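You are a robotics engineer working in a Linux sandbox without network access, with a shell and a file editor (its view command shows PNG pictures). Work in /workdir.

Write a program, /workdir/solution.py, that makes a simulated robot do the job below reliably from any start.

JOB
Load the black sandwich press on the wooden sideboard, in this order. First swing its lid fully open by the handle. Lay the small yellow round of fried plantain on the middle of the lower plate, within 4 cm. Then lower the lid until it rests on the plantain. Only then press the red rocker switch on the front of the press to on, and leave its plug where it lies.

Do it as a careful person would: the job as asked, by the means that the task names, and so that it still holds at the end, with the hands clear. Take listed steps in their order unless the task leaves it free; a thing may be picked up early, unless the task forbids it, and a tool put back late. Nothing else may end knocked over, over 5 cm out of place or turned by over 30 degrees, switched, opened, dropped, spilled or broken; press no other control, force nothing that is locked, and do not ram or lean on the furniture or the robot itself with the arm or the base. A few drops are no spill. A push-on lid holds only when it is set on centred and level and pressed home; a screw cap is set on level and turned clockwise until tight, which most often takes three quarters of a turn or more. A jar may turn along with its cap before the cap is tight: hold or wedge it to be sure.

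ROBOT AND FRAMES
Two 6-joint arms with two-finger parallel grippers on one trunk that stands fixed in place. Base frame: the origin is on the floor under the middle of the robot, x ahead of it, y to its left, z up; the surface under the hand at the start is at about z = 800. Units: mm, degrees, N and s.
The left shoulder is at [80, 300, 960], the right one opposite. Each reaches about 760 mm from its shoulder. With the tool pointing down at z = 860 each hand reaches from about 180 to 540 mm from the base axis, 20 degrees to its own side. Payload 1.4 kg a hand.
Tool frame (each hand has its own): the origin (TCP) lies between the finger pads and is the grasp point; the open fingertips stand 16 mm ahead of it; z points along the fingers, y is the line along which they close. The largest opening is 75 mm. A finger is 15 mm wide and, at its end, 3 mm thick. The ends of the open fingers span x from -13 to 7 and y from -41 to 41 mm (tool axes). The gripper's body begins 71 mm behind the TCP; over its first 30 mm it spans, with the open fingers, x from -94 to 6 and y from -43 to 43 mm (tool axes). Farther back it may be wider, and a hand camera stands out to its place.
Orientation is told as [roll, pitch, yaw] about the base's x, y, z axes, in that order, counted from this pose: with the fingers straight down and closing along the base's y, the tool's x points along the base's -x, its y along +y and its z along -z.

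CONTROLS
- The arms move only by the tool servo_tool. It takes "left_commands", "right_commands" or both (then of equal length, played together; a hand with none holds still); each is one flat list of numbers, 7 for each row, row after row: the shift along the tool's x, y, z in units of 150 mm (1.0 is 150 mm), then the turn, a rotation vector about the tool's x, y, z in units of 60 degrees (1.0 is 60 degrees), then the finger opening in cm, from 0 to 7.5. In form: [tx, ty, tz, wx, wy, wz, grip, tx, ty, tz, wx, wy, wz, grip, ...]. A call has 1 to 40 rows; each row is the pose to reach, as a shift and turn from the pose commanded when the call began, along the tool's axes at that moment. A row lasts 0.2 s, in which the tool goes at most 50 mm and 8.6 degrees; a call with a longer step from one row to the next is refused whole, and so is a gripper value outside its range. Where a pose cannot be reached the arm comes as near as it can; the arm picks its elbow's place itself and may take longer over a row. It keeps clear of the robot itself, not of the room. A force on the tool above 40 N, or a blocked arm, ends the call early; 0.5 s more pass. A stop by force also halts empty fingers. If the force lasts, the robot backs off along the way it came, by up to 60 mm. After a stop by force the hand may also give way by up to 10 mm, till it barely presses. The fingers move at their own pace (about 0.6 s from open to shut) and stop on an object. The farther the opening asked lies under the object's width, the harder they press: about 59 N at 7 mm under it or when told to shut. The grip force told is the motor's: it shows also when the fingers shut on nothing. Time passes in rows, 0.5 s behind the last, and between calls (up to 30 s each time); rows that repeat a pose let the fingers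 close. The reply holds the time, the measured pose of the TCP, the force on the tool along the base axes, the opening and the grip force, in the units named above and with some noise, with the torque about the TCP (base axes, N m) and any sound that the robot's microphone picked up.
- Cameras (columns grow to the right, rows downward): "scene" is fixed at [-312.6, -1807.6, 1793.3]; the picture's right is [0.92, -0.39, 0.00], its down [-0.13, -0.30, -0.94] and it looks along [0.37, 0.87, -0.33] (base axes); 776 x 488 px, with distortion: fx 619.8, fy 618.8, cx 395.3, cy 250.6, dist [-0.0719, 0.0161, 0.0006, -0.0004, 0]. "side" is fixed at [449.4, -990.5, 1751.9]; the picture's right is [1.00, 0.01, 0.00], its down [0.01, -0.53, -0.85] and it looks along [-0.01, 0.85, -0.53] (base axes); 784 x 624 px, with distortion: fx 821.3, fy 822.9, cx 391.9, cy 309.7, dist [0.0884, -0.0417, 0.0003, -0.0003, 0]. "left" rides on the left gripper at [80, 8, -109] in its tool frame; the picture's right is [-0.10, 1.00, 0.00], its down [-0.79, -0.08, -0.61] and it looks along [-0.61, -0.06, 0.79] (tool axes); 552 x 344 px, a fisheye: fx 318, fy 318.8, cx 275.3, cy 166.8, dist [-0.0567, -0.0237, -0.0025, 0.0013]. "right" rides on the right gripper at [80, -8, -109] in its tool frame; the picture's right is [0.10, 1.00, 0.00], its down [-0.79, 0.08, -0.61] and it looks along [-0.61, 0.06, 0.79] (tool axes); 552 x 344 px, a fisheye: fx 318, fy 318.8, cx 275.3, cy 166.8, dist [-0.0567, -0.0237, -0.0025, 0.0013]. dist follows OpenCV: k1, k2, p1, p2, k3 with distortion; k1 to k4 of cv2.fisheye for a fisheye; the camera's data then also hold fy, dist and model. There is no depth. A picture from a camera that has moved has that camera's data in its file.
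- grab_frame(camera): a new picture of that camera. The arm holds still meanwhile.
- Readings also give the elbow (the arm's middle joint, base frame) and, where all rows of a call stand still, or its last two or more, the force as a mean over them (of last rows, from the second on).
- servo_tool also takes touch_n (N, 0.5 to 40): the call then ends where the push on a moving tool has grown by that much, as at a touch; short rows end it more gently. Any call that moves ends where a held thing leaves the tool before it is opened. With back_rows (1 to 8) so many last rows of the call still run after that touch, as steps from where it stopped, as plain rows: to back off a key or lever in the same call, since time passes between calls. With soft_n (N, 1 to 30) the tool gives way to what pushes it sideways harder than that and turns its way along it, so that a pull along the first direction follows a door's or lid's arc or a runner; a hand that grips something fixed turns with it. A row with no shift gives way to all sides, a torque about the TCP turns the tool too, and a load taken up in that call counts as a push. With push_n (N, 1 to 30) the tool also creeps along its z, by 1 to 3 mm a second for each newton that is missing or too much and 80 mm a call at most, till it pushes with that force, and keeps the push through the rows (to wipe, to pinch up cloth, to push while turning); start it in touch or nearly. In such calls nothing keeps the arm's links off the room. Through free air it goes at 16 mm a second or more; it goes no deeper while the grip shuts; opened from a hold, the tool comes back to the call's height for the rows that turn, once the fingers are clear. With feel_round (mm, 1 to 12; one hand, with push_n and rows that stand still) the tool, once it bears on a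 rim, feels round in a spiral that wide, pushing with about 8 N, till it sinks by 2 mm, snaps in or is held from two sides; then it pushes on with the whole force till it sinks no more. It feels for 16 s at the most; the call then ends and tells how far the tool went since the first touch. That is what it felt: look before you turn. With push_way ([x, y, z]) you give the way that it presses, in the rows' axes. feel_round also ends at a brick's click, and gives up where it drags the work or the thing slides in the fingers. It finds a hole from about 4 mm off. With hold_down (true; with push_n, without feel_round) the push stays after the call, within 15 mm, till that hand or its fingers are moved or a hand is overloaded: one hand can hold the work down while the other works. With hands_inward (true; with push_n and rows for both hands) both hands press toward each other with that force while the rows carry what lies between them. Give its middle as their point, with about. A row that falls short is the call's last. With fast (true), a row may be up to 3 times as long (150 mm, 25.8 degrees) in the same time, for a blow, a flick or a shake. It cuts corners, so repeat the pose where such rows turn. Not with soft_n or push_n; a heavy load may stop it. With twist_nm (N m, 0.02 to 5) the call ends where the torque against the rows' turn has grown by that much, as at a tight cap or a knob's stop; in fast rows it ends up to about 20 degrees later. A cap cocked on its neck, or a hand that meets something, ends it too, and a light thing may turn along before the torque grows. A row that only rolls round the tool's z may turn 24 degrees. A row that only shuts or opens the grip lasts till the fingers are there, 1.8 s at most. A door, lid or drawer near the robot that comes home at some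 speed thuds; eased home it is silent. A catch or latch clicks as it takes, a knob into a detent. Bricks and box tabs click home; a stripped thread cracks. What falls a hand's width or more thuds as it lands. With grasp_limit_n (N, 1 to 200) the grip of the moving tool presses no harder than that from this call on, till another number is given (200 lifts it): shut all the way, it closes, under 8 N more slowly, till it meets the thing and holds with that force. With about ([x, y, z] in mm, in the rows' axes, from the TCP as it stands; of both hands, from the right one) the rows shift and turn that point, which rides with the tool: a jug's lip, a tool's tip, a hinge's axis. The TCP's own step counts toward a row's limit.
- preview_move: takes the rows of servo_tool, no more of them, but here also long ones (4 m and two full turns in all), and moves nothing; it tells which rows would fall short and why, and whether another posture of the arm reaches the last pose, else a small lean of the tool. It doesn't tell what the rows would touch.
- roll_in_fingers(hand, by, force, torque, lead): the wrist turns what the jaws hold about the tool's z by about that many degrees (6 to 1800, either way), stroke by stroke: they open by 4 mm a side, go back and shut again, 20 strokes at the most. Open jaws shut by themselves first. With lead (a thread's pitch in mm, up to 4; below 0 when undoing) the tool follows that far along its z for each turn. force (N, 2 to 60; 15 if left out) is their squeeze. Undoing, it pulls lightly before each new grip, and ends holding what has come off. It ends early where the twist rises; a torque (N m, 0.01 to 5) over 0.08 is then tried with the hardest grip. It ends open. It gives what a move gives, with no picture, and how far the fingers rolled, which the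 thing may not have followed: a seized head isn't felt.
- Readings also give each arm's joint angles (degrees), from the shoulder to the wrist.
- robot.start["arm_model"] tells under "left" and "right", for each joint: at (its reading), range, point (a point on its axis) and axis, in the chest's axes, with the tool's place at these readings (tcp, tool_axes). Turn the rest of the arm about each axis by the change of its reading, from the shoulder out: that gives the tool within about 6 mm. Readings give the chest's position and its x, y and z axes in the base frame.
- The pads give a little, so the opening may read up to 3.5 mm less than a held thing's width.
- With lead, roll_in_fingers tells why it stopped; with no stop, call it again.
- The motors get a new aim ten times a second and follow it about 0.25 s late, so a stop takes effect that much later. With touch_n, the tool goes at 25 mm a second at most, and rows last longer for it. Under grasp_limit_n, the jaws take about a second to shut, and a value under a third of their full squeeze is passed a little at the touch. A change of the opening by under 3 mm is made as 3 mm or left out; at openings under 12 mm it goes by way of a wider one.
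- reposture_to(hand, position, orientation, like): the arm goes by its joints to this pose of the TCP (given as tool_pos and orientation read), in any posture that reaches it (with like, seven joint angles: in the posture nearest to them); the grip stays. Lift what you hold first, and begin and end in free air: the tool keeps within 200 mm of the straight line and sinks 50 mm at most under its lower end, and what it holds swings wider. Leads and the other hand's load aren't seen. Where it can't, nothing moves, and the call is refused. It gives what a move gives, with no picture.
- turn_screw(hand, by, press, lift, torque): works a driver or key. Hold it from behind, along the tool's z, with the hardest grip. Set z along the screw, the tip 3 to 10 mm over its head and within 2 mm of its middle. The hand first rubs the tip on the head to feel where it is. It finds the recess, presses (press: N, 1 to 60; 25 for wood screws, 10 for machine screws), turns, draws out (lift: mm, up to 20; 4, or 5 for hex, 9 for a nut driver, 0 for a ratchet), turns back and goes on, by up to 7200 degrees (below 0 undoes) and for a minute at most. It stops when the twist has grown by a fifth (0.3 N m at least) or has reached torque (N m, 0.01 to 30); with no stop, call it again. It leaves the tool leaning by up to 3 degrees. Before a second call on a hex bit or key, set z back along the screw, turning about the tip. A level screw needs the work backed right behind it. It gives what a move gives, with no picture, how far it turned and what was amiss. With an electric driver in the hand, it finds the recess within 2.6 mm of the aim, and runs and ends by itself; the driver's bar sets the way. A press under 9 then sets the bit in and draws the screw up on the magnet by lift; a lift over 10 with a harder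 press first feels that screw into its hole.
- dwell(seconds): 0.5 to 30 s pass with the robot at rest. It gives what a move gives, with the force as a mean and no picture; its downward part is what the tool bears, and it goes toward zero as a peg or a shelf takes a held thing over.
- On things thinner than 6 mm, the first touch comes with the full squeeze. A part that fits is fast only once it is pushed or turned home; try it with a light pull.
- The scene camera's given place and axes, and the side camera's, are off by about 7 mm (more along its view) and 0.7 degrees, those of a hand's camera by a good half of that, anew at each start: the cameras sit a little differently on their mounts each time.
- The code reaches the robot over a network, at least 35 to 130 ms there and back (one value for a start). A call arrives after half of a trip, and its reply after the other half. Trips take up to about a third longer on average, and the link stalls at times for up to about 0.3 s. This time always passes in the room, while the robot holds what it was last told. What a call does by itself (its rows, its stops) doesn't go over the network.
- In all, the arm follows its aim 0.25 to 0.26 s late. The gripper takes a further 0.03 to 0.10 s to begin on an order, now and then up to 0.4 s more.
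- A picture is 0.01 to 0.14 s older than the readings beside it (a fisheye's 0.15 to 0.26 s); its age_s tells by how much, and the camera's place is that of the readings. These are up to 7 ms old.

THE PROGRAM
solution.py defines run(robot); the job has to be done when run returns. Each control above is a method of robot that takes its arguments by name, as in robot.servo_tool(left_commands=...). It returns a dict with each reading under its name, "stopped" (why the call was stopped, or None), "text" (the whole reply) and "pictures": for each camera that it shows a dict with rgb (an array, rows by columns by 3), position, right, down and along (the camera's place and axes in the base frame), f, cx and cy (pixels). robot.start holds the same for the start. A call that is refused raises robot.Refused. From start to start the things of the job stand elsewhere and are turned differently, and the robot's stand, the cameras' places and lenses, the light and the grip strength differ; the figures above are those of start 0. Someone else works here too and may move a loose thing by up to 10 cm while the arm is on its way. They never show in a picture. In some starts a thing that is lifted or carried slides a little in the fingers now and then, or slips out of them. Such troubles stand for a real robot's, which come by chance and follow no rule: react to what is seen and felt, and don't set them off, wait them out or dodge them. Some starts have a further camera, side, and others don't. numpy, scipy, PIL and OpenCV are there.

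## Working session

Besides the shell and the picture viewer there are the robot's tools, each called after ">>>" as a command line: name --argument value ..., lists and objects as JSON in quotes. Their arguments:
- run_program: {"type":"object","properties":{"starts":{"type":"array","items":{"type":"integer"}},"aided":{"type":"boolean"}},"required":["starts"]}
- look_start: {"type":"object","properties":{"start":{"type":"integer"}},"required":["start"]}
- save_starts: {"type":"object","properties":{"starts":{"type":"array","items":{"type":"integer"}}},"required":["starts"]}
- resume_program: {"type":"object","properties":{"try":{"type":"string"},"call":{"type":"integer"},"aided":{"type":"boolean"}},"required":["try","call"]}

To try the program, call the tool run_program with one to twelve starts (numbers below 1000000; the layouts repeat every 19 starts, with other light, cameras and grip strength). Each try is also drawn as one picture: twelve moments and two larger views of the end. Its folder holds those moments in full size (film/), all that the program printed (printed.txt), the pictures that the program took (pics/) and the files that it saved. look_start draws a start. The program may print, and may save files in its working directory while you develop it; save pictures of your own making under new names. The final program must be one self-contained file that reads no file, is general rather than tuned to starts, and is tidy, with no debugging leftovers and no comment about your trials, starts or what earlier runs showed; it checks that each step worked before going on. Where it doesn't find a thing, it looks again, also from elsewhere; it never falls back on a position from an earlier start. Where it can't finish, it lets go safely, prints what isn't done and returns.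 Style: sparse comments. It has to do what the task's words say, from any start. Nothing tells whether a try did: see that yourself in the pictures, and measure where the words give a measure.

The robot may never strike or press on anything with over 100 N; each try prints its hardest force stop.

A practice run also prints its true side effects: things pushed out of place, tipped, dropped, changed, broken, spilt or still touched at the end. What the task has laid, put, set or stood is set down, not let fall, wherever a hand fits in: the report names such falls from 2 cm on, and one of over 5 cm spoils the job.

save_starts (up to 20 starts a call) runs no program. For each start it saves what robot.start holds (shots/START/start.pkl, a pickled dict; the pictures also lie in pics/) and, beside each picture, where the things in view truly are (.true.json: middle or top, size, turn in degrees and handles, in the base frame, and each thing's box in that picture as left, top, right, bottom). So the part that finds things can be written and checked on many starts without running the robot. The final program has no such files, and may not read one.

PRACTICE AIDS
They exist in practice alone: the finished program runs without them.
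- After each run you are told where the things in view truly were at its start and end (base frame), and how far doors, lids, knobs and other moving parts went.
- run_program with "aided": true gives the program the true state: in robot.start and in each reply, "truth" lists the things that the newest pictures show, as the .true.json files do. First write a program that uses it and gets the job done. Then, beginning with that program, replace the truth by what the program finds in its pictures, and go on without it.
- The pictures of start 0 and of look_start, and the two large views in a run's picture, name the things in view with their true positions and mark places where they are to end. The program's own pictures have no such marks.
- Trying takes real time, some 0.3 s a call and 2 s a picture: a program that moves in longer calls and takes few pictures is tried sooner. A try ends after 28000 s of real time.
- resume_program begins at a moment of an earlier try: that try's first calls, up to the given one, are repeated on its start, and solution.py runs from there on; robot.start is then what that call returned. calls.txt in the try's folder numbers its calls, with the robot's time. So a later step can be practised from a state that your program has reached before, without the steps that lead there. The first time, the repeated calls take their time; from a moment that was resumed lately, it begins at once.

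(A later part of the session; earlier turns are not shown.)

```bash
cd /workdir && ls && wc -l part1.py part2.py debug.py solution.py && cat part1.py
```

```text
cam.py
col.py
debug.py
e1.py
e2.py
e3.py
e4.py
e5.py
e6.py
finger.pkl
fit.py
gs.py
kin.py
lib0.py
lib1.py
log.pkl
mock.py
mock2.py
mont.py
off.py
part1.py
part2.py
pics
rect.py
replay.py
runs
shape.json
shots
show.py
solution.py
start0
steps.py
t1.py
t10.py
t11.py
t12.py
t13.py
t2.py
t20.py
t21.py
t22.py
t23.py
t24.py
t25.py
t3.py
t4.py
t5.py
t6.py
t7.py
t8.py
t9.py
truth.py
vl.py
vp.py
   649 part1.py
   399 part2.py
    56 debug.py
  1104 solution.py
  2208 total
"""Open the sandwich press, lay the plantain in, lower the lid and switch the press on.

The hand cameras fit a model of the press's outline. Each fit refines both the press's place
and the arms' joint errors, so that all moves are planned in true coordinates (mm, degrees).
"""
import itertools
from collections import namedtuple

import cv2
import numpy as np
from scipy.linalg import block_diag
from scipy.ndimage import map_coordinates
from scipy.spatial.transform import Rotation

TABLE = 800.0
UP = np.array([0.0, 0.0, 1.0])
DOWN = np.diag([-1.0, 1.0, -1.0])
VIEWPOINTS = [((400, -320, 1030), 58, 54), ((340, -300, 1060), 45, 56), ((430, -330, 1060), 75, 56),
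              ((340, -280, 1060), 20, 60)]  # place, heading and dip of the right hand

# Press frame: origin in the middle of the hinge, x along it, y to the back, z up.
HINGE_HEIGHT = 71.0
BASE_BLOCKS = [((-150, -249, -61.5), (150, -21, -27), 15), ((-137, -237, -30), (137, -32, -18), 1),
               ((-125, -224, -20), (125, -44, -13.5), 1), ((-88, -21, -57), (88, 13, -8), 2)]
LID_BLOCKS = [((-150, -248, 4.5), (150, -21.5, 46.5), 19), ((-136, -237.5, -5), (136, -31, 8), 1),
              ((-76, -23, 1), (76, 10, 22), 8)]
HANDLE_BEND = [(105, -240), (105, -281), (99, -295), (85, -301)]
HANDLE_HEIGHT, HANDLE_RADIUS = 14.4, 10.0
PLATE = np.array([0.0, -134.0, -13.0])
PLATE_HALF = np.array([137.0, 103.0])
ROCKER = np.array([110.0, -255.0, -43.5])
ROCKER_ON_SIDE = np.array([110.0, -257.0, -50.5])
LAMP = np.array([86.0, -250.0, -43.0])
SWITCH_TRIES = [(0, 10), (-1.5, 12), (1.5, 15), (0, 19), (-1, 24)]  # aim above the on side, force
LID_OPEN, LID_ON_FOOD = 100.0, 5.2
ANY_LID = [0.0, LID_OPEN, 7.0, 20.0, 40.0, 60.0, 80.0]
FOOD_RADIUS, FOOD_HALF_HEIGHT, FOOD_ROUNDING = 16.0, 11.0, 3.5

# Tool frame; y counts outward from a finger's inner face.
FINGER_OUTLINE = np.array([(-56, 3, -39), (-39.7, 1.3, -24.4), (-6.9, -0.5, 12), (4.8, 0, 15.5),
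                           (6.8, 1.9, 13.9), (8, 6.3, -14.9), (7.9, 22.2, -53.3), (6, 23.1, -63)])
PAD = np.array([-1.0, 0.0, 8.0])
TIP = np.array([4.0, 0.0, 15.5])
JOINT_STIFFNESS = np.array([80e3, 80e3, 80e3, 10e3, 10e3, 10e3])
MOST_LEAD = np.array([10.0, 10.0, 14.0])
JOINT_ERROR = np.array([1.2, 2.2, 2.5, 2.8, 2.2, 2.8])
JOINT_PLAY = np.array([0.2, 0.3, 0.2, 0.35, 0.35, 0.35])


class Trouble(Exception):
    pass


def norm(v):
    return np.linalg.norm(v, axis=-1)


def unit(v):
    return v / (norm(v)[..., None] + 1e-9)


def expm(w):
    return Rotation.from_rotvec(w, degrees=True).as_matrix()


def logm(R):
    return Rotation.from_matrix(R).as_rotvec(degrees=True)


def rx(angle):
    return expm([angle, 0, 0])


def rz(angle):
    return expm([0, 0, angle])


def aim(heading, dip, roll=0):
    """Tool axes with the fingers pointing along a heading, dipped below the horizontal."""
    return rz(heading) @ expm([0, dip - 90, 0]) @ DOWN @ rz(roll)


def camera_axes(picture):
    return Rotation.from_matrix([picture["right"], picture["down"], picture["along"]]).as_matrix()


class Arm:
    """One arm. Its methods take and give true poses: the readings plus the estimated bias."""

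    def __init__(self, robot, side):
        self.robot, self.side, self.reply = robot, side, robot.start
        model = robot.start["arm_model"][side]
        self.used = used = [i for i, axis in enumerate(model["axis"]) if any(axis)]
        chest = np.array(robot.start["chest position"])
        self.zero = np.array(model["at"])[used]
        self.limits = np.array(model["range"])[used]
        self.points = np.array(model["point"])[used] + chest
        self.axes = unit(np.array(model["axis"])[used])
        self.tcp = np.array(model["tcp"]) + chest
        self.tool = Rotation.from_matrix(np.array(model["tool_axes"]).T).as_matrix()
        self.bias = np.zeros(6)
        self.grip, self.clicks = 75.0, 0
        self.sent = self.read = self.read_joints()
        p, R = self.read_pose()
        picture = robot.start["pictures"][side]
        self.eye, self.eye_axes = (picture["position"] - p) @ R, camera_axes(picture) @ R
        self.eye_shift, self.eye_info = np.zeros(3), np.zeros((3, 3))

    @property
    def opening(self):
        return float(self.reply[self.side + "_opening"])

    def read_pose(self):
        turn = Rotation.from_euler("xyz", self.reply[self.side + "_orientation"], degrees=True)
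        return np.array(self.reply[self.side + "_tool_pos"]), turn.as_matrix() @ DOWN

    def read_joints(self):
        return self.solve(*self.read_pose(), np.array(self.reply[self.side + "_joint angles"])[self.used])[0]

    def pose(self):
        return self.chain(self.read + self.bias)[:2]

    def bearing(self, point):
        dx, dy = (point - self.points[0])[:2]
        return np.degrees(np.arctan2(dy, dx))

    def chain(self, q):
        R, t, points, axes = np.eye(3), np.zeros(3), [], []
        for point, axis, turn in zip(self.points, self.axes, expm(self.axes * (q - self.zero)[:, None])):
            points.append(R @ point + t)
            axes.append(R @ axis)
            t, R = t + R @ (point - turn @ point), R @ turn
        return R @ self.tcp + t, R @ self.tool, np.array(points), np.array(axes)

    def solve(self, p, R, seed=None):
        """Joint angles for a pose, and their least distance from a limit (-1: out of reach)."""
        for q in (self.sent + self.bias if seed is None else seed, np.array([self.bearing(p), 35, 90, 10, 90, 0])):
            for _ in range(40):
                at, turned, points, axes = self.chain(q)
                miss = np.r_[p - at, 3.5 * logm(R @ turned.T)]
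                if norm(miss) < 0.02:
                    return q, min((q - self.limits[:, 0]).min(), (self.limits[:, 1] - q).min())
                J = np.vstack([np.cross(axes, at - points).T, 200 * axes.T])
                step = np.degrees(np.linalg.solve(J.T @ J + 25 * np.eye(6), J.T @ miss))
                q = np.clip(q + step * min(1, 15 / abs(step).max()), *self.limits.T)
        return q, -1

    def joints_for(self, poses):
        q, path = None, []
        for p, R in poses:
            q, room = self.solve(p, R, q)
            if room < 0:
                raise Trouble(f"the {self.side} hand cannot reach {np.round(p)}")
            path.append(q)
        return path

    def follow(self, path, grip=None, mm=30, hold=1, **options):
        """Go through true joint angles, at most mm a row, and rest for hold rows."""
        rows = [self.sent]
        for q in path:
            start, goal = rows[-1], q - self.bias
            if (goal < self.limits[:, 0] + 1).any() or (goal > self.limits[:, 1] - 1).any():
                raise Trouble(f"the {self.side} arm would come to a joint limit")
            for count in itertools.count(1):
                steps = np.linspace(start, goal, count + 1)
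                poses = [self.chain(s)[:2] for s in steps]
                if all(norm(a[0] - b[0]) <= mm and norm(logm(a[1] @ b[1].T)) <= 6
                       for a, b in zip(poses, poses[1:])):
                    break
            rows += list(steps[1:])
        rows = rows[1:] + [rows[-1]] * hold
        self.grip = self.grip if grip is None else grip
        for first in range(0, len(rows), 40):
            self.send(rows[first:first + 40], options)

    def send(self, rows, options):
        p0, R0 = self.chain(self.sent)[:2]
        flat = []
        for q in rows:
            p, R = self.chain(q)[:2]
            flat += [*((p - p0) @ R0 / 150), *(logm(R0.T @ R) / 60), self.grip / 10]
        self.reply = self.robot.servo_tool(**{self.side + "_commands": [float(v) for v in flat]}, **options)
        self.read, self.sent = self.read_joints(), rows[-1]
        self.clicks += "click" in str(self.reply.get("heard"))
        if self.reply["stopped"] or norm(self.read_pose()[0] - p) > 70:
            self.sent = self.read
            raise Trouble(f"the {self.side} hand was stopped: {self.reply['stopped'] or 'it fell short'}")

    def line(self, p, R=None, mm=20, **options):
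        p0, R0 = self.chain(self.sent + self.bias)[:2]
        turn = np.zeros(3) if R is None else logm(R @ R0.T)
        count = int(max(norm(p - p0) / (0.9 * mm), norm(turn) / 5)) + 1
        shares = np.arange(1, count + 1) / count
        self.follow(self.joints_for([(p0 + k * (p - p0), expm(k * turn) @ R0) for k in shares]), mm=mm, **options)

    def set_grip(self, grip, **options):
        self.follow([], grip=grip, **options)

    def settle(self, p, R, within=1.5, tries=5):
        """Creep onto a nearby pose, leading the command by as much as friction holds the arm back."""
        for _ in range(tries):
            here = self.pose()[0]
            if norm(here - p) < within:
                break
            lead = self.chain(self.sent + self.bias)[0] - here
            self.line(p + np.clip(lead, -MOST_LEAD, MOST_LEAD), R, mm=4)

    def hull(self, q, opening):
        """Centres and radii of balls that stand for the gripper, its camera and the forearm."""
        balls = [(x, side * (opening / 2 + y), z, -8 if z >= 0 else 0) for side in (-1, 1) for x, y, z in
                 [(-7, 0, 15), (6, 0, 15), (-7, 3, 15), (6, 3, 15), (7, 5, 0), (-22, 4, 0), (8, 7, -15),
                  (-36, 6, -15), (8, 15, -35), (-60, 10, -35), (8, 23, -53), (-94, 12, -50), (6, 24, -68)]]
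        balls += [(x, y, z, 0) for x in range(-94, 7, 25) for y in (-45, 0, 45) for z in (-71, -101)]
        balls += [(-44, 0, z, 30) for z in range(-100, -201, -20)]
        balls += [(x, self.eye[1], -120, 7) for x in range(-10, 80, 20)] + [(90, self.eye[1], -120, 19)]
        balls = np.array(balls, float)
        p, R, points, axes = self.chain(q)
        motor = points[4] + (40 if self.side == "left" else -40) * axes[4]
        links = np.vstack([motor, np.linspace(points[2], points[3], 5)])
        return np.vstack([p + balls[:, :3] @ R.T, links]), np.r_[balls[:, 3], [34] * len(links)]


class Shape:
    """The press in its own frame at one lid angle, as rounded blocks and rods."""

    CORNERS = np.array(list(itertools.product((-1.0, 1.0), repeat=3)))
    EDGES = [(i, j) for i in range(8) for j in range(i) if i ^ j in (1, 2, 4)]

    def __init__(self, lid):
        self.blocks, edges = [], []
        for blocks, on_lid in ((BASE_BLOCKS, 0), (LID_BLOCKS, 1)):
            R = rx(-lid * on_lid)
            for low, high, radius in blocks:
                middle, half = R @ np.add(low, high) / 2, np.subtract(high, low) / 2 - radius
                self.blocks.append((R, middle, half, radius))
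                corners = middle + (self.CORNERS * half) @ R.T
                edges += [(corners[i], corners[j], radius, on_lid) for i, j in self.EDGES]
        bends = HANDLE_BEND + [(-x, y) for x, y in HANDLE_BEND[::-1]]
        bends = [rx(-lid) @ (x, y, HANDLE_HEIGHT) for x, y in bends]
        edges += [(a, b, HANDLE_RADIUS, 1) for a, b in zip(bends, bends[1:])]
        self.start, end, self.radius, self.on_lid = map(np.array, zip(*edges))
        self.along = end - self.start

    def distance(self, points):
        to = points[:, None] - self.start
        share = np.clip((to * self.along).sum(2) / norm(self.along) ** 2, 0, 1)
        least = (norm(to - share[..., None] * self.along) - self.radius).min(1)
        for R, middle, half, radius in self.blocks:
            out = abs((points - middle) @ R) - half
            least = np.minimum(least, norm(np.maximum(out, 0)) + np.minimum(out.max(1), 0) - radius)
        return least

    def hit(self, eye, rays):
        a, t = self.start - eye, self.along
        ra, rt, at, tt = rays @ a.T, rays @ t.T, (a * t).sum(1), (t * t).sum(1)
        share = np.clip((ra * rt - at) / (tt - rt ** 2 + 1e-6), 0, 1)
        depth = ra + share * rt
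        gap = (a * a).sum(1) + 2 * share * at + share ** 2 * tt - depth ** 2
        hit = ((gap < self.radius ** 2) & (depth > 0)).any(1)
        for R, middle, half, _ in self.blocks:
            sides = (np.array([-half, half]) - (eye - middle) @ R)[:, None] / (rays @ R + 1e-12)
            leave = sides.max(0).min(1)
            hit |= (sides.min(0).max(1) < leave) & (leave > 0)
        return hit

    def outline(self, eye):
        """Points of the silhouette seen from eye, their normals, and which belong to the lid."""
        counts = (norm(self.along) / 5).astype(int) + 1
        edge = np.repeat(np.arange(len(counts)), counts)
        share = np.concatenate([(np.arange(n) + 0.5) / n for n in counts])
        centre, tangent = self.start[edge] + share[:, None] * self.along[edge], unit(self.along)[edge]
        thick = np.flatnonzero(self.radius > 9)
        ends, first = np.unique(np.vstack([self.start[thick], (self.start + self.along)[thick]]).round(2),
                                axis=0, return_index=True)
        across = unit(np.cross(eye - ends, UP))
        for angle in np.arange(8) * np.pi / 8:
            spun = across * np.cos(angle) + np.cross(unit(eye - ends), across) * np.sin(angle)
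            centre, tangent = np.vstack([centre, ends]), np.vstack([tangent, spun])
            edge = np.r_[edge, np.tile(thick, 2)[first]]
        to_eye = eye - centre
        to_eye -= (to_eye * tangent).sum(1)[:, None] * tangent
        lean = np.minimum(self.radius[edge] / (norm(to_eye) + 1e-9), 1)[:, None]
        aside = np.cross(tangent, unit(to_eye)) * np.sqrt(1 - lean ** 2)
        normals = np.vstack([unit(to_eye) * lean + aside, unit(to_eye) * lean - aside])
        edge = np.tile(edge, 2)
        points = np.tile(centre, (2, 1)) + self.radius[edge, None] * normals
        for gap in (0.0006, 0.012):
            free = ~self.hit(eye, unit(unit(points - eye) + gap * normals))
            points, normals, edge = points[free], normals[free], edge[free]
        return points, normals, self.on_lid[edge]


def sample(image, pixels, order=1):
    return map_coordinates(image, [pixels[..., 1], pixels[..., 0]], order=order, mode="nearest")


def robust_step(J, offsets, weights, reach, info, prior):
    """The change that best explains the offsets, outliers aside, and what they tell about it."""
    step = np.zeros(J.shape[1])
    for scale in (reach, reach / 2, reach / 2.5):
        trust = weights / (1 + ((offsets - J @ step) / scale) ** 2) ** 2
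        gained = (J.T * trust) @ J
        step = np.linalg.solve(gained + info, (J.T * trust) @ offsets + info @ prior)
    return step, gained


class View:
    """A picture from a hand camera, balanced on the dark grey of the gripper."""

    def __init__(self, arm, empty=True):
< truncated lines 371-436 >
...tep lies from each pixel, and how clear it is."""
        offsets = np.arange(-reach - 2, reach + 2.01, 0.5)
        profile = sample(self.backdrop, pixels[:, None] + offsets[:, None] * outward[:, None])
        mean = np.lib.stride_tricks.sliding_window_view(profile, 4, axis=1).mean(2)
        rise, offsets = mean[:, 5:] - mean[:, :-5], offsets[4:-4]
        clear = rise / (abs(mean[:, 5:] + mean[:, :-5]) / 2 + 0.7)
        best = np.argmax(np.minimum(clear, 0.6) * np.exp(-0.6 * (offsets / reach) ** 2) + 0.02 * rise, 1)
        row = np.arange(len(best))
        for _ in range(5):
            best = np.clip(best, 1, len(offsets) - 2)
            near = rise[row[:, None], best[:, None] + [-1, 0, 1]]
            found = offsets[best] + 0.25 * np.clip((near[:, 0] - near[:, 2]) / (near @ [1, -2, 1] - 1e-9), -1, 1)
            best = best + near.argmax(1) - 1
        return found, np.clip((clear[row, best] - 0.08) / 0.2, 0, 1)

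    def sight_fingers(self):
        """Refine where the camera sits on the gripper from the fingers' outline."""
        arm, points, ahead = self.arm, [], []
        for k, count in enumerate((2, 14, 5, 2, 12, 16, 3)):
            if k >= 3 or arm.opening > 50:
                a, b = FINGER_OUTLINE[k:k + 2] + [0, arm.opening / 2, 0]
                points += [a + (b - a) * (i + 0.5) / count for i in range(count)]
                ahead += [unit(b - a)] * count
        side = np.repeat([1, -1], len(points))[:, None]
        points, ahead = (np.vstack([v, np.multiply(v, [1, -1, 1])]) for v in (points, ahead))
        run = unit(self.tool_pixels(points + ahead) - self.tool_pixels(points))
        outward = run[:, ::-1] * [1, -1] * side
        if not arm.eye_info.any():
            shifts = np.array(list(itertools.product(np.arange(-10, 10.1, 1.25), repeat=3)))
            score = self.contrast(self.tool_pixels(points - shifts[:, None]), outward).sum(1)
            arm.eye_shift = shifts[np.argmax(score - norm(shifts) ** 2 / 60)]
        before, info = arm.eye_shift, 0.5 * arm.eye_info + np.eye(3) / 25
        for reach in (6, 4, 3, 3):
            pixels = self.tool_pixels(points)
            offsets, clear = self.edges(pixels, outward, reach)
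            J = ((self.tool_pixels(points - 0.1 * np.eye(3)[:, None]) - pixels) * outward).sum(2).T / 0.1
            step, gained = robust_step(J, offsets, clear / 4, reach, info, before - arm.eye_shift)
            arm.eye_shift = arm.eye_shift + step
        arm.eye_info = 0.5 * arm.eye_info + gained

    def blobs(self, strength, level):
        """The pixels of each patch of a colour, largest first."""
        mask = cv2.morphologyEx((strength > level).astype(np.uint8), cv2.MORPH_OPEN, np.ones((3, 3)))
        count, labels, stats, _ = cv2.connectedComponentsWithStats(mask)
        order = 1 + np.argsort(-stats[1:, cv2.CC_STAT_AREA])
        return [np.argwhere(labels == i)[:, ::-1] for i in order[:8]]

    def yellow_patches(self):
        """Yellow blobs cut at half their own strength, which leaves out their reflections."""
        patches = []
        for blob in self.blobs(self.yellow, 0.21):
            inside = np.zeros(self.yellow.shape, np.uint8)
            inside[blob[:, 1], blob[:, 0]] = 1
            near = cv2.dilate(inside, np.ones((5, 5))) > 0
            around = (cv2.dilate(inside, np.ones((13, 13))) > 0) & ~near
            level = (np.median(self.yellow[inside > 0]) + np.median(self.yellow[around])) / 2
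            lit = self.tint > 0.45 * np.percentile(self.tint[inside > 0], 70)
            patches += self.blobs(self.yellow * near * lit, level)[:1]
        return patches

    def held_food(self):
        """The middle of the plantain between the fingers in the tool frame, or None."""
        eye = self.arm.eye + self.arm.eye_shift
        for patch in self.yellow_patches()[:1]:
            centre = eye + unit(self.rays(patch).mean(0)) @ self.arm.eye_axes * norm(PAD - eye)
            if len(patch) > 1200 and norm(centre - PAD) < 25:
                return centre
        return None


Fit = namedtuple("Fit", "state info share length rocker")
Food = namedtuple("Food", "centre height axis on_plate whole misfit")
PROBE = 0.02
PROBES = np.vstack([np.zeros(23), PROBE * np.eye(23)])


class Press:
    """Joint estimate of the press's pose and both arms' biases.

    A fit's state holds x, y, z and yaw of the press, the left and the right arm's bias,
    the looking arm's play in this picture and the lid's angle.
    """

    def __init__(self, arms):
        self.arms, self.lid = arms, 0.0
        self.rng = np.random.default_rng(0)
        priors = []
        for arm in arms:
            p, _, points, axes = arm.chain(arm.read)
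            J = np.radians(np.cross(axes, p - points)).T
            priors.append(np.linalg.inv(np.diag(JOINT_ERROR ** -2) + J.T @ J / 8 ** 2))
        self.first_cov = block_diag(np.diag([0, 0, 2.0 ** 2, 0]), *priors)
        self.forget()

    def forget(self):
        self.mean, self.cov = np.r_[0, 0, TABLE + HINGE_HEIGHT, np.zeros(13)], self.first_cov
        for arm in self.arms:
            arm.bias = np.zeros(6)

    @property
    def axes(self):
        return rz(self.mean[3])

    @property
    def table(self):
        return self.mean[2] - HINGE_HEIGHT

    def place(self, point):
        return self.mean[:3] + self.axes @ point

    def local(self, points):
        return (points - self.mean[:3]) @ self.axes

    def doubt(self, mm, degrees):
        self.cov[[0, 1, 3], [0, 1, 3]] += np.square([mm, mm, degrees])

    def bias_of(self, arm, state):
        first = 4 + 6 * self.arms.index(arm)
        return state[..., first:first + 6] + state[..., 16:22]

    def project(self, view, state, changes, points, on_lid):
        """Pixels of points of the press for each of several small changes of a state."""
        bias = self.bias_of(view.arm, state)
        eye, axes = view.camera(bias)
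        joints, joint_axes = view.arm.chain(view.q + bias)[2:]
        turns = self.bias_of(view.arm, changes)
        eyes = eye + np.radians(turns) @ np.cross(joint_axes, eye - joints)
        cameras = expm(turns @ joint_axes) @ axes.T
        moved = points + np.radians(changes[:, 22, None, None]) * on_lid[:, None] * np.cross(points, [1, 0, 0])
        yaws = expm(-(state[3] + changes[:, 3:4]) * UP)
        return view.pixels((moved @ yaws + (state[:3] + changes[:, :3] - eyes)[:, None]) @ cameras)

    def outline(self, view, state):
        eye = (view.camera(self.bias_of(view.arm, state))[0] - state[:3]) @ rz(state[3])
        points, normals, on_lid = Shape(state[22]).outline(eye)
        run = unit(np.cross(normals, points - eye))
        pixels, ahead, beside = (self.project(view, state, np.zeros((1, 23)), points + 0.1 * d, on_lid)[0]
                                 for d in (0, run, normals))
        outward = unit(ahead - pixels)[:, ::-1] * [1, -1]
        outward *= np.sign(((beside - pixels) * outward).sum(1))[:, None]
        weight = 1 / np.exp(-(norm(pixels[:, None] - pixels) / 3) ** 2).sum(1)
        return points, on_lid, pixels, outward, weight

    def candidates(self, view, prior, cov, count=3000):
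        """The best few of many states drawn from the prior, judged by the contrast along their outline."""
        points, on_lid, pixels, outward, weight = self.outline(view, prior)
        some = np.searchsorted(np.cumsum(weight), np.linspace(0.01, 0.99, 110) * weight.sum())
        changes = 1.2 * self.rng.standard_normal((count, 23)) @ np.linalg.cholesky(cov).T

        def rocker(changes):
            return self.project(view, prior, changes, ROCKER[None], np.zeros(1))[:, 0]

        expected = rocker(PROBES)
        J = (expected[1:] - expected[0]).T / PROBE
        sureness = np.linalg.inv(J @ cov @ J.T + np.eye(2))
        for spot in view.red_spots[:3]:
            if (spot - expected[0]) @ sureness @ (spot - expected[0]) < 20:
                for _ in range(3):
                    changes += (spot - rocker(changes)) @ sureness @ J @ cov
                break
        pixels = self.project(view, prior, changes, points[some], on_lid[some])
        score = (view.contrast(pixels, outward[some]) * view.shows(pixels, view.hidden)).mean(1)
        return [(score[i], prior + changes[i], prior) for i in np.argsort(-score)[:4]]

    def refine(self, view, state, prior, info):
        for reach in (14, 10, 7, 5, 4, 3, 3):
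            points, on_lid, pixels, outward, weight = self.outline(view, state)
            seen = view.shows(pixels, view.hidden)
            if seen.sum() < 20:
                return Fit(state, info, 0, 0, False)
            points, on_lid, pixels, outward, weight = (v[seen] for v in (points, on_lid, pixels, outward, weight))
            offsets, clear = view.edges(pixels, outward, reach)
            moved = self.project(view, state, PROBES, np.vstack([points, ROCKER]), np.r_[on_lid, 0])
            slopes = (moved[1:] - moved[0]) / PROBE
            J, trust = (slopes[:, :-1] * outward).sum(2).T, 0.25 * weight * clear
            length = weight[(abs(offsets) < np.maximum(1.7, 1.3 * norm(J[:, :3]))) & (clear > 0.3)].sum()
            spots = [spot - moved[0, -1] for spot in view.red_spots if norm(spot - moved[0, -1]) < 1.5 * reach]
            for spot in spots[:1]:
                J, offsets, trust = np.vstack([J, slopes[:, -1].T]), np.r_[offsets, spot], np.r_[trust, 1, 1]
            step, gained = robust_step(J, offsets, trust, reach, info, prior - state)
            state = state + step
        return Fit(state, info + gained, length / weight.sum(), length, bool(spots))

    def fit(self, view, means, cov, lids, share):
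        """Match the outline, starting around each mean and lid angle; keep the result if it is good."""
        cov = block_diag(cov, np.diag(np.r_[JOINT_PLAY, 2.5 if lids else 0.3] ** 2))
        info = np.linalg.inv(cov)
        priors = [np.r_[mean, np.zeros(6), lid] for mean in means for lid in lids or [self.lid]]
        starts = sorted((c for prior in priors for c in self.candidates(view, prior, cov)), key=lambda c: -c[0])
        starts = [(priors[0], priors[0])] + [c[1:] for c in starts[:3 + len(priors) // 2]]
        best, merit = None, 0
        for state, prior in starts:
            fit = self.refine(view, state, prior, info)
            surprise = (fit.state - prior) @ info @ (fit.state - prior)
            worth = fit.length * fit.share + 15 * fit.rocker - surprise / 2
            if fit.share + 0.1 * fit.rocker > share and fit.length > 25 and surprise < 45 and worth > merit:
                best, merit = fit, worth
        if best:
            self.mean, self.cov = best.state[:16], np.linalg.inv(best.info)[:16, :16]
            self.lid = max(best.state[22], 0)
            view.arm.bias = self.bias_of(view.arm, best.state)
        return best

    def track(self, view, lids=()):
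        """Refine the estimate from a picture, and the lid's angle too if guesses for it are given."""
        if_moved = self.cov + np.diag(np.r_[25.0, 25, 0, 5, np.zeros(12)] ** 2)
        return bool(self.fit(view, [self.mean], self.cov, lids, 0.58)
                    or self.fit(view, [self.mean], if_moved, lids, 0.72))

    def agrees(self, view):
        """Whether a picture too poor to measure in shows the press about where it is thought to be."""
        prior = np.r_[self.mean, np.zeros(6), self.lid]
        info = np.linalg.inv(block_diag(self.cov, np.diag(np.r_[JOINT_PLAY, 0.3] ** 2)))
        return self.refine(view, prior, prior, info).share > 0.25

    def find(self, view, lids):
        """Search afresh, around each red spot that could be the rocker."""
        eye, axes = view.camera()
        cov = self.cov.copy()
        cov[[0, 1, 3], :] = cov[:, [0, 1, 3]] = 0
        cov[[0, 1, 3], [0, 1, 3]] = np.square([60, 60, 7])
        for spot in view.red_spots[:3]:
            ray = view.rays(spot) @ axes
            if ray[2] < -0.1:
                rocker = eye + ray * (self.mean[2] + ROCKER[2] - eye[2]) / ray[2]
                yaws = np.degrees(np.arctan2(ray[1], ray[0])) - 90 + np.arange(-60, 61, 12)
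                means = [np.r_[rocker - rz(yaw) @ ROCKER, yaw, self.mean[4:]] for yaw in yaws]
                if self.fit(view, means, cov, lids, 0.8):
                    return True
        return False

    def clearance(self, arm, joints, opening):
        """The least gap from the arm to press and sideboard; the fingertips may come nearer."""
        shape, least = Shape(self.lid), np.inf
        for q in joints:
            points, radii = arm.hull(q, opening)
            gaps = np.minimum(shape.distance(self.local(points)), points[:, 2] - self.table)
            least = min(least, (gaps - radii).min())
        return least

    def food_in(self, view):
        """The yellow patch most like the plantain, placed by the planes that touch its outline."""
        eye, axes = view.camera()
        found = []
        for patch in view.yellow_patches():
            rays = view.rays(patch) @ axes
            middle = unit(rays.mean(0))
            across = unit(np.cross(middle, UP))
            angles = np.arange(24)[:, None] * np.pi / 12
            ways = np.cos(angles) * across + np.sin(angles) * np.cross(middle, across)
            spread = (rays / (rays @ middle)[:, None]) @ ways.T
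            planes = unit(ways - (spread.max(0) + 0.35 / view.lens["f"])[:, None] * middle)
            free = view.shows(patch[spread.argmax(0)], view.gripper)
            if free.sum() < 6 or middle[2] > -0.05:
                continue
            plate = self.place(PLATE)[2]
            over_plate = self.local(eye + middle * (plate + FOOD_HALF_HEIGHT - eye[2]) / middle[2]) - PLATE
            on_plate = bool((abs(over_plate[:2]) < PLATE_HALF).all())
            for axis in [UP] + [rz(angle)[0] for angle in range(0, 180, 10)]:
                tilt = abs(planes @ axis)
                extent = (FOOD_ROUNDING + (FOOD_HALF_HEIGHT - FOOD_ROUNDING) * tilt
                          + (FOOD_RADIUS - FOOD_ROUNDING) * np.sqrt(1 - tilt ** 2))
                height = (plate if on_plate else self.table) + (FOOD_HALF_HEIGHT if axis[2] else FOOD_RADIUS)
                expected = eye + middle * (height - eye[2]) / middle[2]
                loose = 0.015 * norm(expected - eye) / -middle[2]
                scale = view.lens["f"] / norm(expected - eye)
                offsets = scale * (planes @ (eye - expected) - extent)
                step = robust_step(scale * planes, offsets, 0.3 * free, 5, np.eye(3) / loose ** 2, np.zeros(3))[0]
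                rest = abs(offsets - scale * planes @ step)[free]
                misfit = np.minimum(rest, 4).mean() / (0.6 + 0.25 * scale) + (norm(step) / loose / 4) ** 2
                misfit += (0 if axis[2] else 0.25) + 0.5 * (1 - free.mean())
                if misfit < 2:
                    found.append(Food(expected + step, height, axis, on_plate, free.all(), misfit))
        return min(found, key=lambda food: food.misfit, default=None)
```

```bash
cd /workdir && cat part2.py debug.py
```

```text
class Job:
    """The left hand works the lid; the right hand lays the plantain in and presses the switch."""

    STEPS = ("open the lid", "lay the plantain on the plate", "lower the lid onto it", "switch the press on")

    def __init__(self, robot):
        self.left, self.right = Arm(robot, "left"), Arm(robot, "right")
        self.press = Press([self.left, self.right])
        self.viewpoints = itertools.cycle(VIEWPOINTS)
        self.food = None
        self.found = self.at_handle = self.at_food = False
        self.steps_done = 0

    def run(self):
        for arm in (self.right, self.left):
            p = arm.pose()[0]
            arm.line(np.array([p[0] - 15, p[1], max(p[2], TABLE + 200)]), aim(0, 80))
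        self.find_press([0.0])
        for _ in range(3):
            self.steps_done = 0
            self.attempt(self.open_lid, 4, self.free_left)
            self.attempt(self.load, 8, self.free_right)
            self.attempt(self.lower_lid, 3, self.free_left)
            if self.press.lid > LID_ON_FOOD / 2:
                break
        else:
            self.steps_done = 1
            raise Trouble("the lid shuts as if the plate were empty")
        self.attempt(self.switch_on, len(SWITCH_TRIES), self.stand_back)
        self.stand_back()

    def attempt(self, step, tries, recover):
        """Repeat a step until it passes its own check."""
        for failures in range(tries):
            try:
                step(failures)
                break
            except Trouble as trouble:
                if failures == tries - 1:
                    raise
                print(f"Trying again to {self.STEPS[self.steps_done]}: {trouble}.")
                recover()
        self.steps_done += 1

    def travel(self, arm, p, R, **options):
        """Go to a pose by the joints, over the top if the direct way passes near the press."""
        start, goal = arm.sent + arm.bias, arm.joints_for([(p, R)])[0]
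        if not self.found:
            return arm.follow([goal], **options)
        p0, R0 = arm.chain(start)[:2]
        need = min(25, self.press.clearance(arm, [start, goal], arm.grip)) - 4
        for lift in (None, 0, 50, 110):
            stops = [start, goal]
            if lift is not None:
                top = max(p0[2], p[2]) + lift
                stops[1:1] = arm.joints_for([(np.r_[p0[:2], top], R0), (np.r_[p[:2], top], R)])
            way = np.vstack([np.linspace(a, b, 12) for a, b in zip(stops, stops[1:])])
            if self.press.clearance(arm, way, arm.grip) > need:
                return arm.follow(stops[1:], **options)
        raise Trouble(f"no free way for the {arm.side} hand")

    def go(self, arm, point, heading, dip, **options):
        """Travel to a pose given in the press's frame."""
        self.travel(arm, self.press.place(point), self.press.axes @ aim(heading, dip), **options)

    def find_press(self, lids):
        """Search from viewpoints not tried last time, and confirm the find from straight ahead."""
        for p, heading, dip in itertools.islice(self.viewpoints, len(VIEWPOINTS)):
            self.travel(self.right, np.array(p, float), aim(heading, dip), grip=75, hold=2)
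            if self.press.find(View(self.right), lids):
                self.found = True
                if self.sees_press(lids):
                    return
        raise Trouble("the sandwich press was not found")

    def sees_press(self, lids):
        self.stand_back()
        return self.press.track(View(self.right), lids)

    def check_press(self, lids):
        if not self.sees_press(lids):
            self.find_press(lids + ANY_LID)

    def stand_back(self):
        self.go(self.right, (20, -480, 125), 80, 54, grip=75, hold=2)

    def choose(self, poses, opening, rise, bend=48):
        """The first right-hand pose with room and a bent elbow (a stretched arm jerks), else the best."""
        best, merit = None, 0.45
        for p, R in poses:
            q, room = self.right.solve(p, R)
            if room > 5 and q[2] / bend > merit and self.right.solve(p + rise * UP, R, q)[1] > 5:
                worth = min(self.press.clearance(self.right, [q], opening) / 10, q[2] / bend)
                if worth > merit:
                    best, merit = (p, R), worth
            if merit >= 1:
                break
        if best is None:
            raise Trouble("no room for the right hand")
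        return best

    def handle_pose(self, lid, back=0.0, up=0.0):
        """The left hand astride the bar, leaning so that its wrist can follow the whole swing."""
        lean, frame = rx(38), self.press.axes @ rx(-lid)
        R = lean @ aim(0, 28)
        p = np.array([-35, HANDLE_BEND[-1][1], HANDLE_HEIGHT]) + (up - 8) * lean[:, 2] - back * R[:, 2]
        return self.press.mean[:3] + frame @ p, frame @ R

    def hand_angle(self):
        now, shut = self.press.local(self.left.pose()[0]), self.press.local(self.handle_pose(0)[0])
        return np.degrees(np.arctan2(now[2], -now[1]) - np.arctan2(shut[2], -shut[1]))

    def swing_lid(self, start, end, pace=2.0, hold=0):
        angles = np.linspace(start, end, int(abs(end - start) / pace) + 2)
        self.left.follow(self.left.joints_for([self.handle_pose(a) for a in angles]), hold=hold)

    def reach_handle(self):
        left, press = self.left, self.press
        if press.lid < 15:
            for point, R, needed in (((-215, -110, 205), aim(-12, 60), True), ((-150, -260, 140), aim(-2, 70), True),
                                     ((-150, -305, 105), rx(24) @ aim(0, 48), False)):
                self.travel(left, press.place(point), press.axes @ R, grip=75, hold=2)
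                if not press.track(View(left)) and needed:
                    raise Trouble("the left hand does not see the press")
        self.travel(left, *self.handle_pose(press.lid, 70, 60), grip=58)
        self.at_handle = True
        left.line(*self.handle_pose(press.lid, 60), hold=2)
        if press.lid < 15 and not press.agrees(View(left)):
            raise Trouble("the handle is not where it was")
        left.line(*self.handle_pose(press.lid, 10), mm=8)
        left.settle(*self.handle_pose(press.lid), within=2.5)

    def grip_handle(self):
        if not self.at_handle:
            self.reach_handle()
        self.left.set_grip(0, grasp_limit_n=30)
        if not self.holds_handle():
            raise Trouble("the fingers missed the handle")

    def holds_handle(self):
        return self.at_handle and self.left.grip == 0 and abs(self.left.opening - 2 * HANDLE_RADIUS) < 8

    def ease_down(self, start):
        """Lower the lid and stop a little under its rest, where the soft arm no longer carries it."""
        if start > 13:
            self.swing_lid(start, 12)
        self.swing_lid(min(start, 12), LID_ON_FOOD - 1.2, pace=0.6, hold=3)
        self.press.lid = LID_ON_FOOD
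        self.press.doubt(2, 0.7)

    def free_left(self):
        """Leave the handle, but never with the lid where it would fall."""
        if not self.at_handle:
            return
        if self.holds_handle() and LID_ON_FOOD + 2 < self.hand_angle() < 90:
            self.ease_down(self.hand_angle())
        for grip in (30, 42, 58):
            self.left.set_grip(max(grip, self.left.grip), hold=2)
        angle = self.hand_angle()
        self.left.line(*self.handle_pose(angle, 70, 15), mm=12, hold=0)
        self.left.line(*self.handle_pose(angle, 70, 70), hold=0)
        self.at_handle = False
        self.go(self.left, (-215, -110, 205), -12, 60)

    def open_lid(self, failures):
        if failures:
            self.press.forget()
            self.find_press(ANY_LID)
        if self.press.lid < LID_OPEN - 3.5:
            self.grip_handle()
            self.swing_lid(self.press.lid, LID_OPEN + 1.5 + failures, hold=3)
            self.left.set_grip(40, hold=3)
            self.press.doubt(2, 0.7)
            self.check_press([LID_OPEN])
            self.look_at_plate([self.press.lid])
        if self.press.lid < LID_OPEN - 3.5:
            raise Trouble(f"the lid stands at {self.press.lid:.0f} degrees")

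    def lower_lid(self, failures):
        self.stand_back()
        if self.press.lid > LID_ON_FOOD + 2.5:
            self.grip_handle()
            self.ease_down(self.press.lid)
            self.free_left()
            self.check_press([LID_ON_FOOD, 0.0, 12.0])
        if self.press.lid > LID_ON_FOOD + 2.5:
            raise Trouble(f"the lid stands at {self.press.lid:.0f} degrees")

    def look_at_plate(self, lids=()):
        if self.press.lid < 80:
            return None
        heading = self.right.bearing(self.press.place(PLATE)) - self.press.mean[3]
        self.go(self.right, (-70, -300, 100), heading, 60, grip=75, hold=2)
        view = View(self.right)
        self.press.track(view, lids)
        return self.press.food_in(view)

    def look_for_food(self, point, distance):
        """Look at a point with the part of the picture that the fingers leave free."""
        heading, arm = self.right.bearing(point), self.right
        for dip in (72, 62, 54):
            R = aim(heading, dip)
            p = point - distance * aim(heading, dip - 19)[:, 2] - R @ arm.eye
            q, room = arm.solve(p, R)
            if room > 5 and self.press.clearance(arm, [q], 75) > 25:
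                self.travel(arm, p, R, grip=75, hold=2)
                return self.press.food_in(View(arm))
        return None

    def find_food(self):
        """A close sighting of the plantain: where it was last seen, else anywhere in reach."""
        spots = [np.array([x, y, TABLE]) for y in (-230, -20) for x in (460, 350, 590)]
        glimpses = itertools.chain([self.food], (self.look_for_food(spot, 330) for spot in spots),
                                   (self.look_at_plate() for _ in range(1)))
        for food in glimpses:
            for _ in range(3):
                food = food and self.look_for_food(food.centre, 210)
                if food and food.whole:
                    return food
        raise Trouble("the plantain was not found")

    def grasp_poses(self, food):
        """Upright, it is taken at the dip at which it is laid down; on its side, steeply, to turn it flat."""
        heading = self.right.bearing(food.centre)
        if food.axis[2]:
            dips = (45, 40, 35) if food.on_plate else (48, 55, 62, 70)
            turns = [aim(heading + turn, dip) for dip in dips for turn in (0, -15, 15, -30, 30, -50, 50, -75, 75)]
        else:
            along = (np.degrees(np.arctan2(food.axis[1], food.axis[0])) - heading + 90) % 180 - 90
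            turns = [aim(heading + turn, dip) for dip in (105, 97, 90, 70, 50)
                     for turn in (along, along - np.copysign(180, along))]
        centre = np.r_[food.centre[:2], food.height + (2.5 if food.axis[2] else 0)]
        return [(centre - R @ PAD, R) for R in turns]

    def pick(self, food):
        """Take the plantain, looking again on the way in; gives its axis in the tool frame."""
        arm = self.right
        for _ in range(4):
            p, R = self.choose(self.grasp_poses(food), 62, 30)
            self.travel(arm, p + 25 * UP - 35 * R[:, 2], R, grip=62, hold=2)
            before, food = food, self.press.food_in(View(arm))
            if food is None:
                raise Trouble("the plantain is no longer there")
            if food.whole and norm(food.centre - before.centre) < 15:
                break
        else:
            raise Trouble("the plantain does not stay in one place")
        p = p + food.centre - np.r_[before.centre[:2], before.height]
        self.at_food = True
        arm.line(p + 10 * UP - 5 * R[:, 2], R, mm=8, hold=2)
        again = self.press.food_in(View(arm))
        if again is None or norm(again.centre - food.centre) > 14:
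            raise Trouble("the plantain is not between the fingers")
        arm.settle(p + 0.8 * (again.centre - food.centre), R)
        arm.set_grip(0, grasp_limit_n=4)
        if not self.holds_food():
            raise Trouble("the fingers missed the plantain")
        arm.line(p + 30 * UP, R, mm=8)
        return food.axis @ R

    def holds_food(self):
        return self.at_food and self.right.grip == 0 and 17 < self.right.opening < 38

    def held_centre(self, view):
        centre = view.held_food()
        if centre is None or not self.holds_food():
            raise Trouble("the plantain slipped out")
        return centre

    def lay_down(self, axis):
        """Carry the held plantain low over sideboard and plate, and set it down in the middle."""
        arm, press = self.right, self.press
        held, middle = self.held_centre(View(arm, empty=False)), press.place(PLATE)
        heading = self.right.bearing(middle)

        def tilt(R):
            return np.arccos(min(abs((R @ axis)[2]), 1))

        def over(spot, R):
            height = FOOD_HALF_HEIGHT * np.cos(tilt(R)) + (FOOD_RADIUS - FOOD_ROUNDING) * np.sin(tilt(R))
            return spot + height * UP - R @ held

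        ways = [(aim(heading + turn, dip), short, turn)
                for dip in range(34, 106, 2) for turn in (0, 12, -12) for short in (0, 8, 16)]
        ways.sort(key=lambda way: np.degrees(tilt(way[0])) + 0.5 * way[1] + 0.05 * abs(way[2]))
        p, R = self.choose(((over(middle - short * rz(heading)[:, 0], R), R) for R, short, _ in ways), 50, 45)
        spot = press.local(middle + p - over(middle, R))
        here, turned = arm.pose()
        top = middle[2] + 48
        gate = press.place([-20, BASE_BLOCKS[0][0][1] - 65, 0])
        if press.local(here)[1] < press.local(gate)[1]:
            here = np.r_[gate[:2], here[2]]
            dip = np.degrees(np.arctan2(-turned[2, 2], -turned[2, 0]))
            arm.line(here, aim(self.right.bearing(gate), min(dip, 60)), mm=15, hold=0)
        arm.line(np.r_[here[:2], top], mm=12, hold=0)
        arm.line(np.r_[p[:2], top], R, mm=15, hold=2)
        view = View(arm, empty=False)
        held = self.held_centre(view)
        press.fit(view, [press.mean], press.cov, (), 0.58)
        p = over(press.place(spot), R)
        arm.line(p + 9 * UP, R, mm=6)
        arm.settle(p, R, within=2.5, tries=4)
        self.release_food()

    def release_food(self):
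        for grip in (42, 56):
            self.right.set_grip(max(grip, self.right.grip), hold=2)
        p, R = self.right.pose()
        self.right.line(p + 55 * UP - 25 * R[:, 2], R, mm=10, hold=0)
        self.at_food = False

    def free_right(self):
        """Set down what the right hand holds on whatever lies under it, and draw back."""
        if self.holds_food():
            p, R = self.right.pose()
            over_plate = (abs(self.press.local(p) - PLATE)[:2] < PLATE_HALF + 15).all()
            surface = self.press.place(PLATE)[2] if over_plate else self.press.table
            self.right.line(np.r_[p[:2], surface + 24], R, mm=6, hold=2)
        if self.at_food:
            self.release_food()

    def in_place(self, food):
        return bool(food and food.on_plate and food.axis[2]
                    and norm((self.press.local(food.centre) - PLATE)[:2]) < 29)

    def load(self, failures):
        self.food = self.find_food()
        if not self.in_place(self.food):
            self.lay_down(self.pick(self.food))
            self.food = self.look_at_plate()
            if not self.in_place(self.food):
                raise Trouble("the plantain does not lie flat on the middle of the plate")

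    def switch_on(self, failures):
        arm, press = self.right, self.press
        higher, force = SWITCH_TRIES[failures]
        target = ROCKER_ON_SIDE + higher * UP
        turns = [press.axes @ aim(90 - turn, dip, 90) for turn in (10, 15, 20, 25, 30) for dip in (24, 22)]
        R = self.choose([(press.place(target) - R @ TIP, R) for R in turns], 0, 10, bend=56)[1]

        def before_rocker(distance, up=0.0):
            return press.place(target + [0, -distance, up]) - R @ TIP, R

        self.travel(arm, *before_rocker(110, 45), grip=0, grasp_limit_n=200)
        try:
            for distance, up in ((70, 10), (26, 3)):
                arm.line(*before_rocker(distance, up), mm=10, hold=2)
                if not press.track(View(arm)):
                    raise Trouble("the switch cannot be seen")
            clicked = self.push(before_rocker, force)
            arm.line(*before_rocker(30, 3), mm=8, hold=2)
            if not (self.lamp_lit(View(arm)) or clicked):
                raise Trouble("the switch did not go over")
        finally:
            arm.line(*before_rocker(110, 45), mm=15, hold=0)

    def push(self, before_rocker, most):
        """Feel up to the rocker, then build up force through the soft joints until it clicks."""
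        arm, press = self.right, self.press
        arm.clicks = 0
        for distance, tries in ((15, 4), (7, 6), (3, 1), (0, 1)):
            if not arm.clicks:
                arm.settle(*before_rocker(distance), within=1.2, tries=tries)
        touch = arm.sent + arm.bias
        p, R, points, axes = arm.chain(arm.read + arm.bias)
        inward = press.axes @ rx(-8)[:, 1]
        per_newton = np.degrees(np.cross(axes, p + R @ TIP - points) @ inward / JOINT_STIFFNESS)
        press.doubt(2, 0.7)
        for force in np.arange(1.5, most + 0.1, 1.5):
            now, turned = arm.pose()
            slid = (now + turned @ TIP - p - R @ TIP) @ press.axes
            if arm.clicks or (abs(slid) > [9, 14, 7]).any():
                break
            arm.follow([touch + force * per_newton], mm=4)
        arm.follow([touch], mm=10, hold=0)
        return arm.clicks > 0

    def lamp_lit(self, view):
        eye, axes = view.camera()
        column, row = view.pixels(axes @ (self.press.place(LAMP) - eye)).astype(int)
        patch = view.lens["rgb"][max(row - 14, 0):max(row + 14, 0), max(column - 14, 0):max(column + 14, 0)]
        return (patch[..., 0] > 200).sum() > 25


def run(robot):
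    job = Job(robot)
    try:
        job.run()
    except (Trouble, robot.Refused) as trouble:
        print(f"Stopped: {trouble}. Not done: {', '.join(job.STEPS[job.steps_done:]) or 'stand back'}.")
        for let_go in (job.free_right, job.free_left):
            try:
                let_go()
            except (Trouble, robot.Refused) as trouble:
                print(f"Could not draw back: {trouble}.")
    else:
        print("The press is loaded, shut on the plantain and switched on.")


# ---- development hooks ----
import pickle, time
np.set_printoptions(precision=1, suppress=True, linewidth=200)
LOG, DBG = [], []
def dbg(*a): DBG.append(' '.join(map(str, a)))
_print = print
def print(*a): dbg(*a); _print(*a)
class Rec:
    def __init__(s, r): s.r, s.start, s.Refused = r, r.start, r.Refused; LOG.append(('start', {}, r.start))
    def servo_tool(s, **k):
        x = s.r.servo_tool(**k); LOG.append(('servo', k, x))
        note = [l for l in x['text'].split('\n') if not l.startswith(('stops so', 't:', 'left_', 'right_', 'chest', 'left j', 'right j'))]
        if note: dbg('   NOTE', x['t'], ' | '.join(note)[:200])
        return x
    def grab_frame(s, **k):
        x = s.r.grab_frame(**k); LOG.append(('grab', k, x)); return x
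def truth(name):
    for kind, k, x in LOG[::-1]:
        if kind == 'grab':
            t = x.get('truth') or []; t = t['things'] if isinstance(t, dict) else t
            return next((y for y in t if y['name'] == name), None)
def wrap(cls, name, after):
    f = getattr(cls, name)
    def g(s, *a, **k):
        r = f(s, *a, **k); after(s, r, *a, **k); return r
    g.__name__ = name; setattr(cls, name, g)
def npic(): return sum(k == 'grab' for k, _, _ in LOG) - 1
def show_fit(s, r, view, *a, **k):
    t = truth('sandwich press plate')
    dbg(f' fit#{npic()} {view.arm.side[0]}', f'{r.share:.2f}/{r.length:.0f} lid {s.lid:.1f} {s.mean[:4]} b{view.arm.bias}' if r else 'FAILED', f"true {t['now']} {t['pivot'][:2]}" if t else '')
def show_food(s, r, view):
    t = truth('fried plantain round')
    dbg(f' food#{npic()}', f'{r.centre} up{r.axis[2]:.0f} pl{r.on_plate:d} wh{r.whole:d} {r.misfit:.2f}' if r else None, f"true {t['centre']} {t['tilt']}" if t else '')
def show_settle(s, r, p, R, **k):
    dbg(f' settle {s.side[0]} t{s.reply["t"]} miss {s.pose()[0]-p} F{np.array(s.reply[s.side+"_contact_force"])}')
def show_swing(s, r, a, b, **k):
    dbg(f' swing {a:.0f}>{b:.0f} hand {s.hand_angle():.1f} op {s.left.opening} miss {s.left.pose()[0]-s.handle_pose(b)[0]} F{np.array(s.left.reply["left_contact_force"])}')
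wrap(Press, 'fit', show_fit); wrap(Press, 'food_in', show_food); wrap(Arm, 'settle', show_settle); wrap(Job, 'swing_lid', show_swing)
wrap(View, 'held_food', lambda s, r: dbg(' held', r, s.arm.opening))
wrap(Job, 'lamp_lit', lambda s, r, v: dbg(f' lamp#{npic()}', r))
wrap(Job, 'choose', lambda s, r, P, op, *a, **k: dbg(' choose', r[0], 'head %.0f dip %.0f' % (np.degrees(np.arctan2(r[1][1, 2], r[1][0, 2])), np.degrees(np.arcsin(-r[1][2, 2]))), 'gap %.0f elbow %.0f' % (s.press.clearance(s.right, [s.right.solve(*r)[0]], op), s.right.solve(*r)[0][2])))
SNAP, JOB = [], []
wrap(Job, '__init__', lambda s, r, *a: JOB.append(s))
_view = View.__init__
def snap_view(s, arm, *a, **k):
    P = JOB[-1].press
    SNAP.append(pickle.loads(pickle.dumps(dict(side=arm.side, read=arm.read, bias=arm.bias, opening=arm.opening, shift=arm.eye_shift, info=arm.eye_info, mean=P.mean, cov=P.cov, lid=P.lid, kw=k, step=JOB[-1].steps_done))))
    _view(s, arm, *a, **k)
View.__init__ = snap_view
_run = run
def run(robot):
    try: _run(Rec(robot))
    finally:
        pickle.dump(LOG, open('log.pkl', 'wb')); pickle.dump(SNAP, open('snap.pkl', 'wb')); open('dbg.txt', 'w').write('\n'.join(DBG) + '\n')
```

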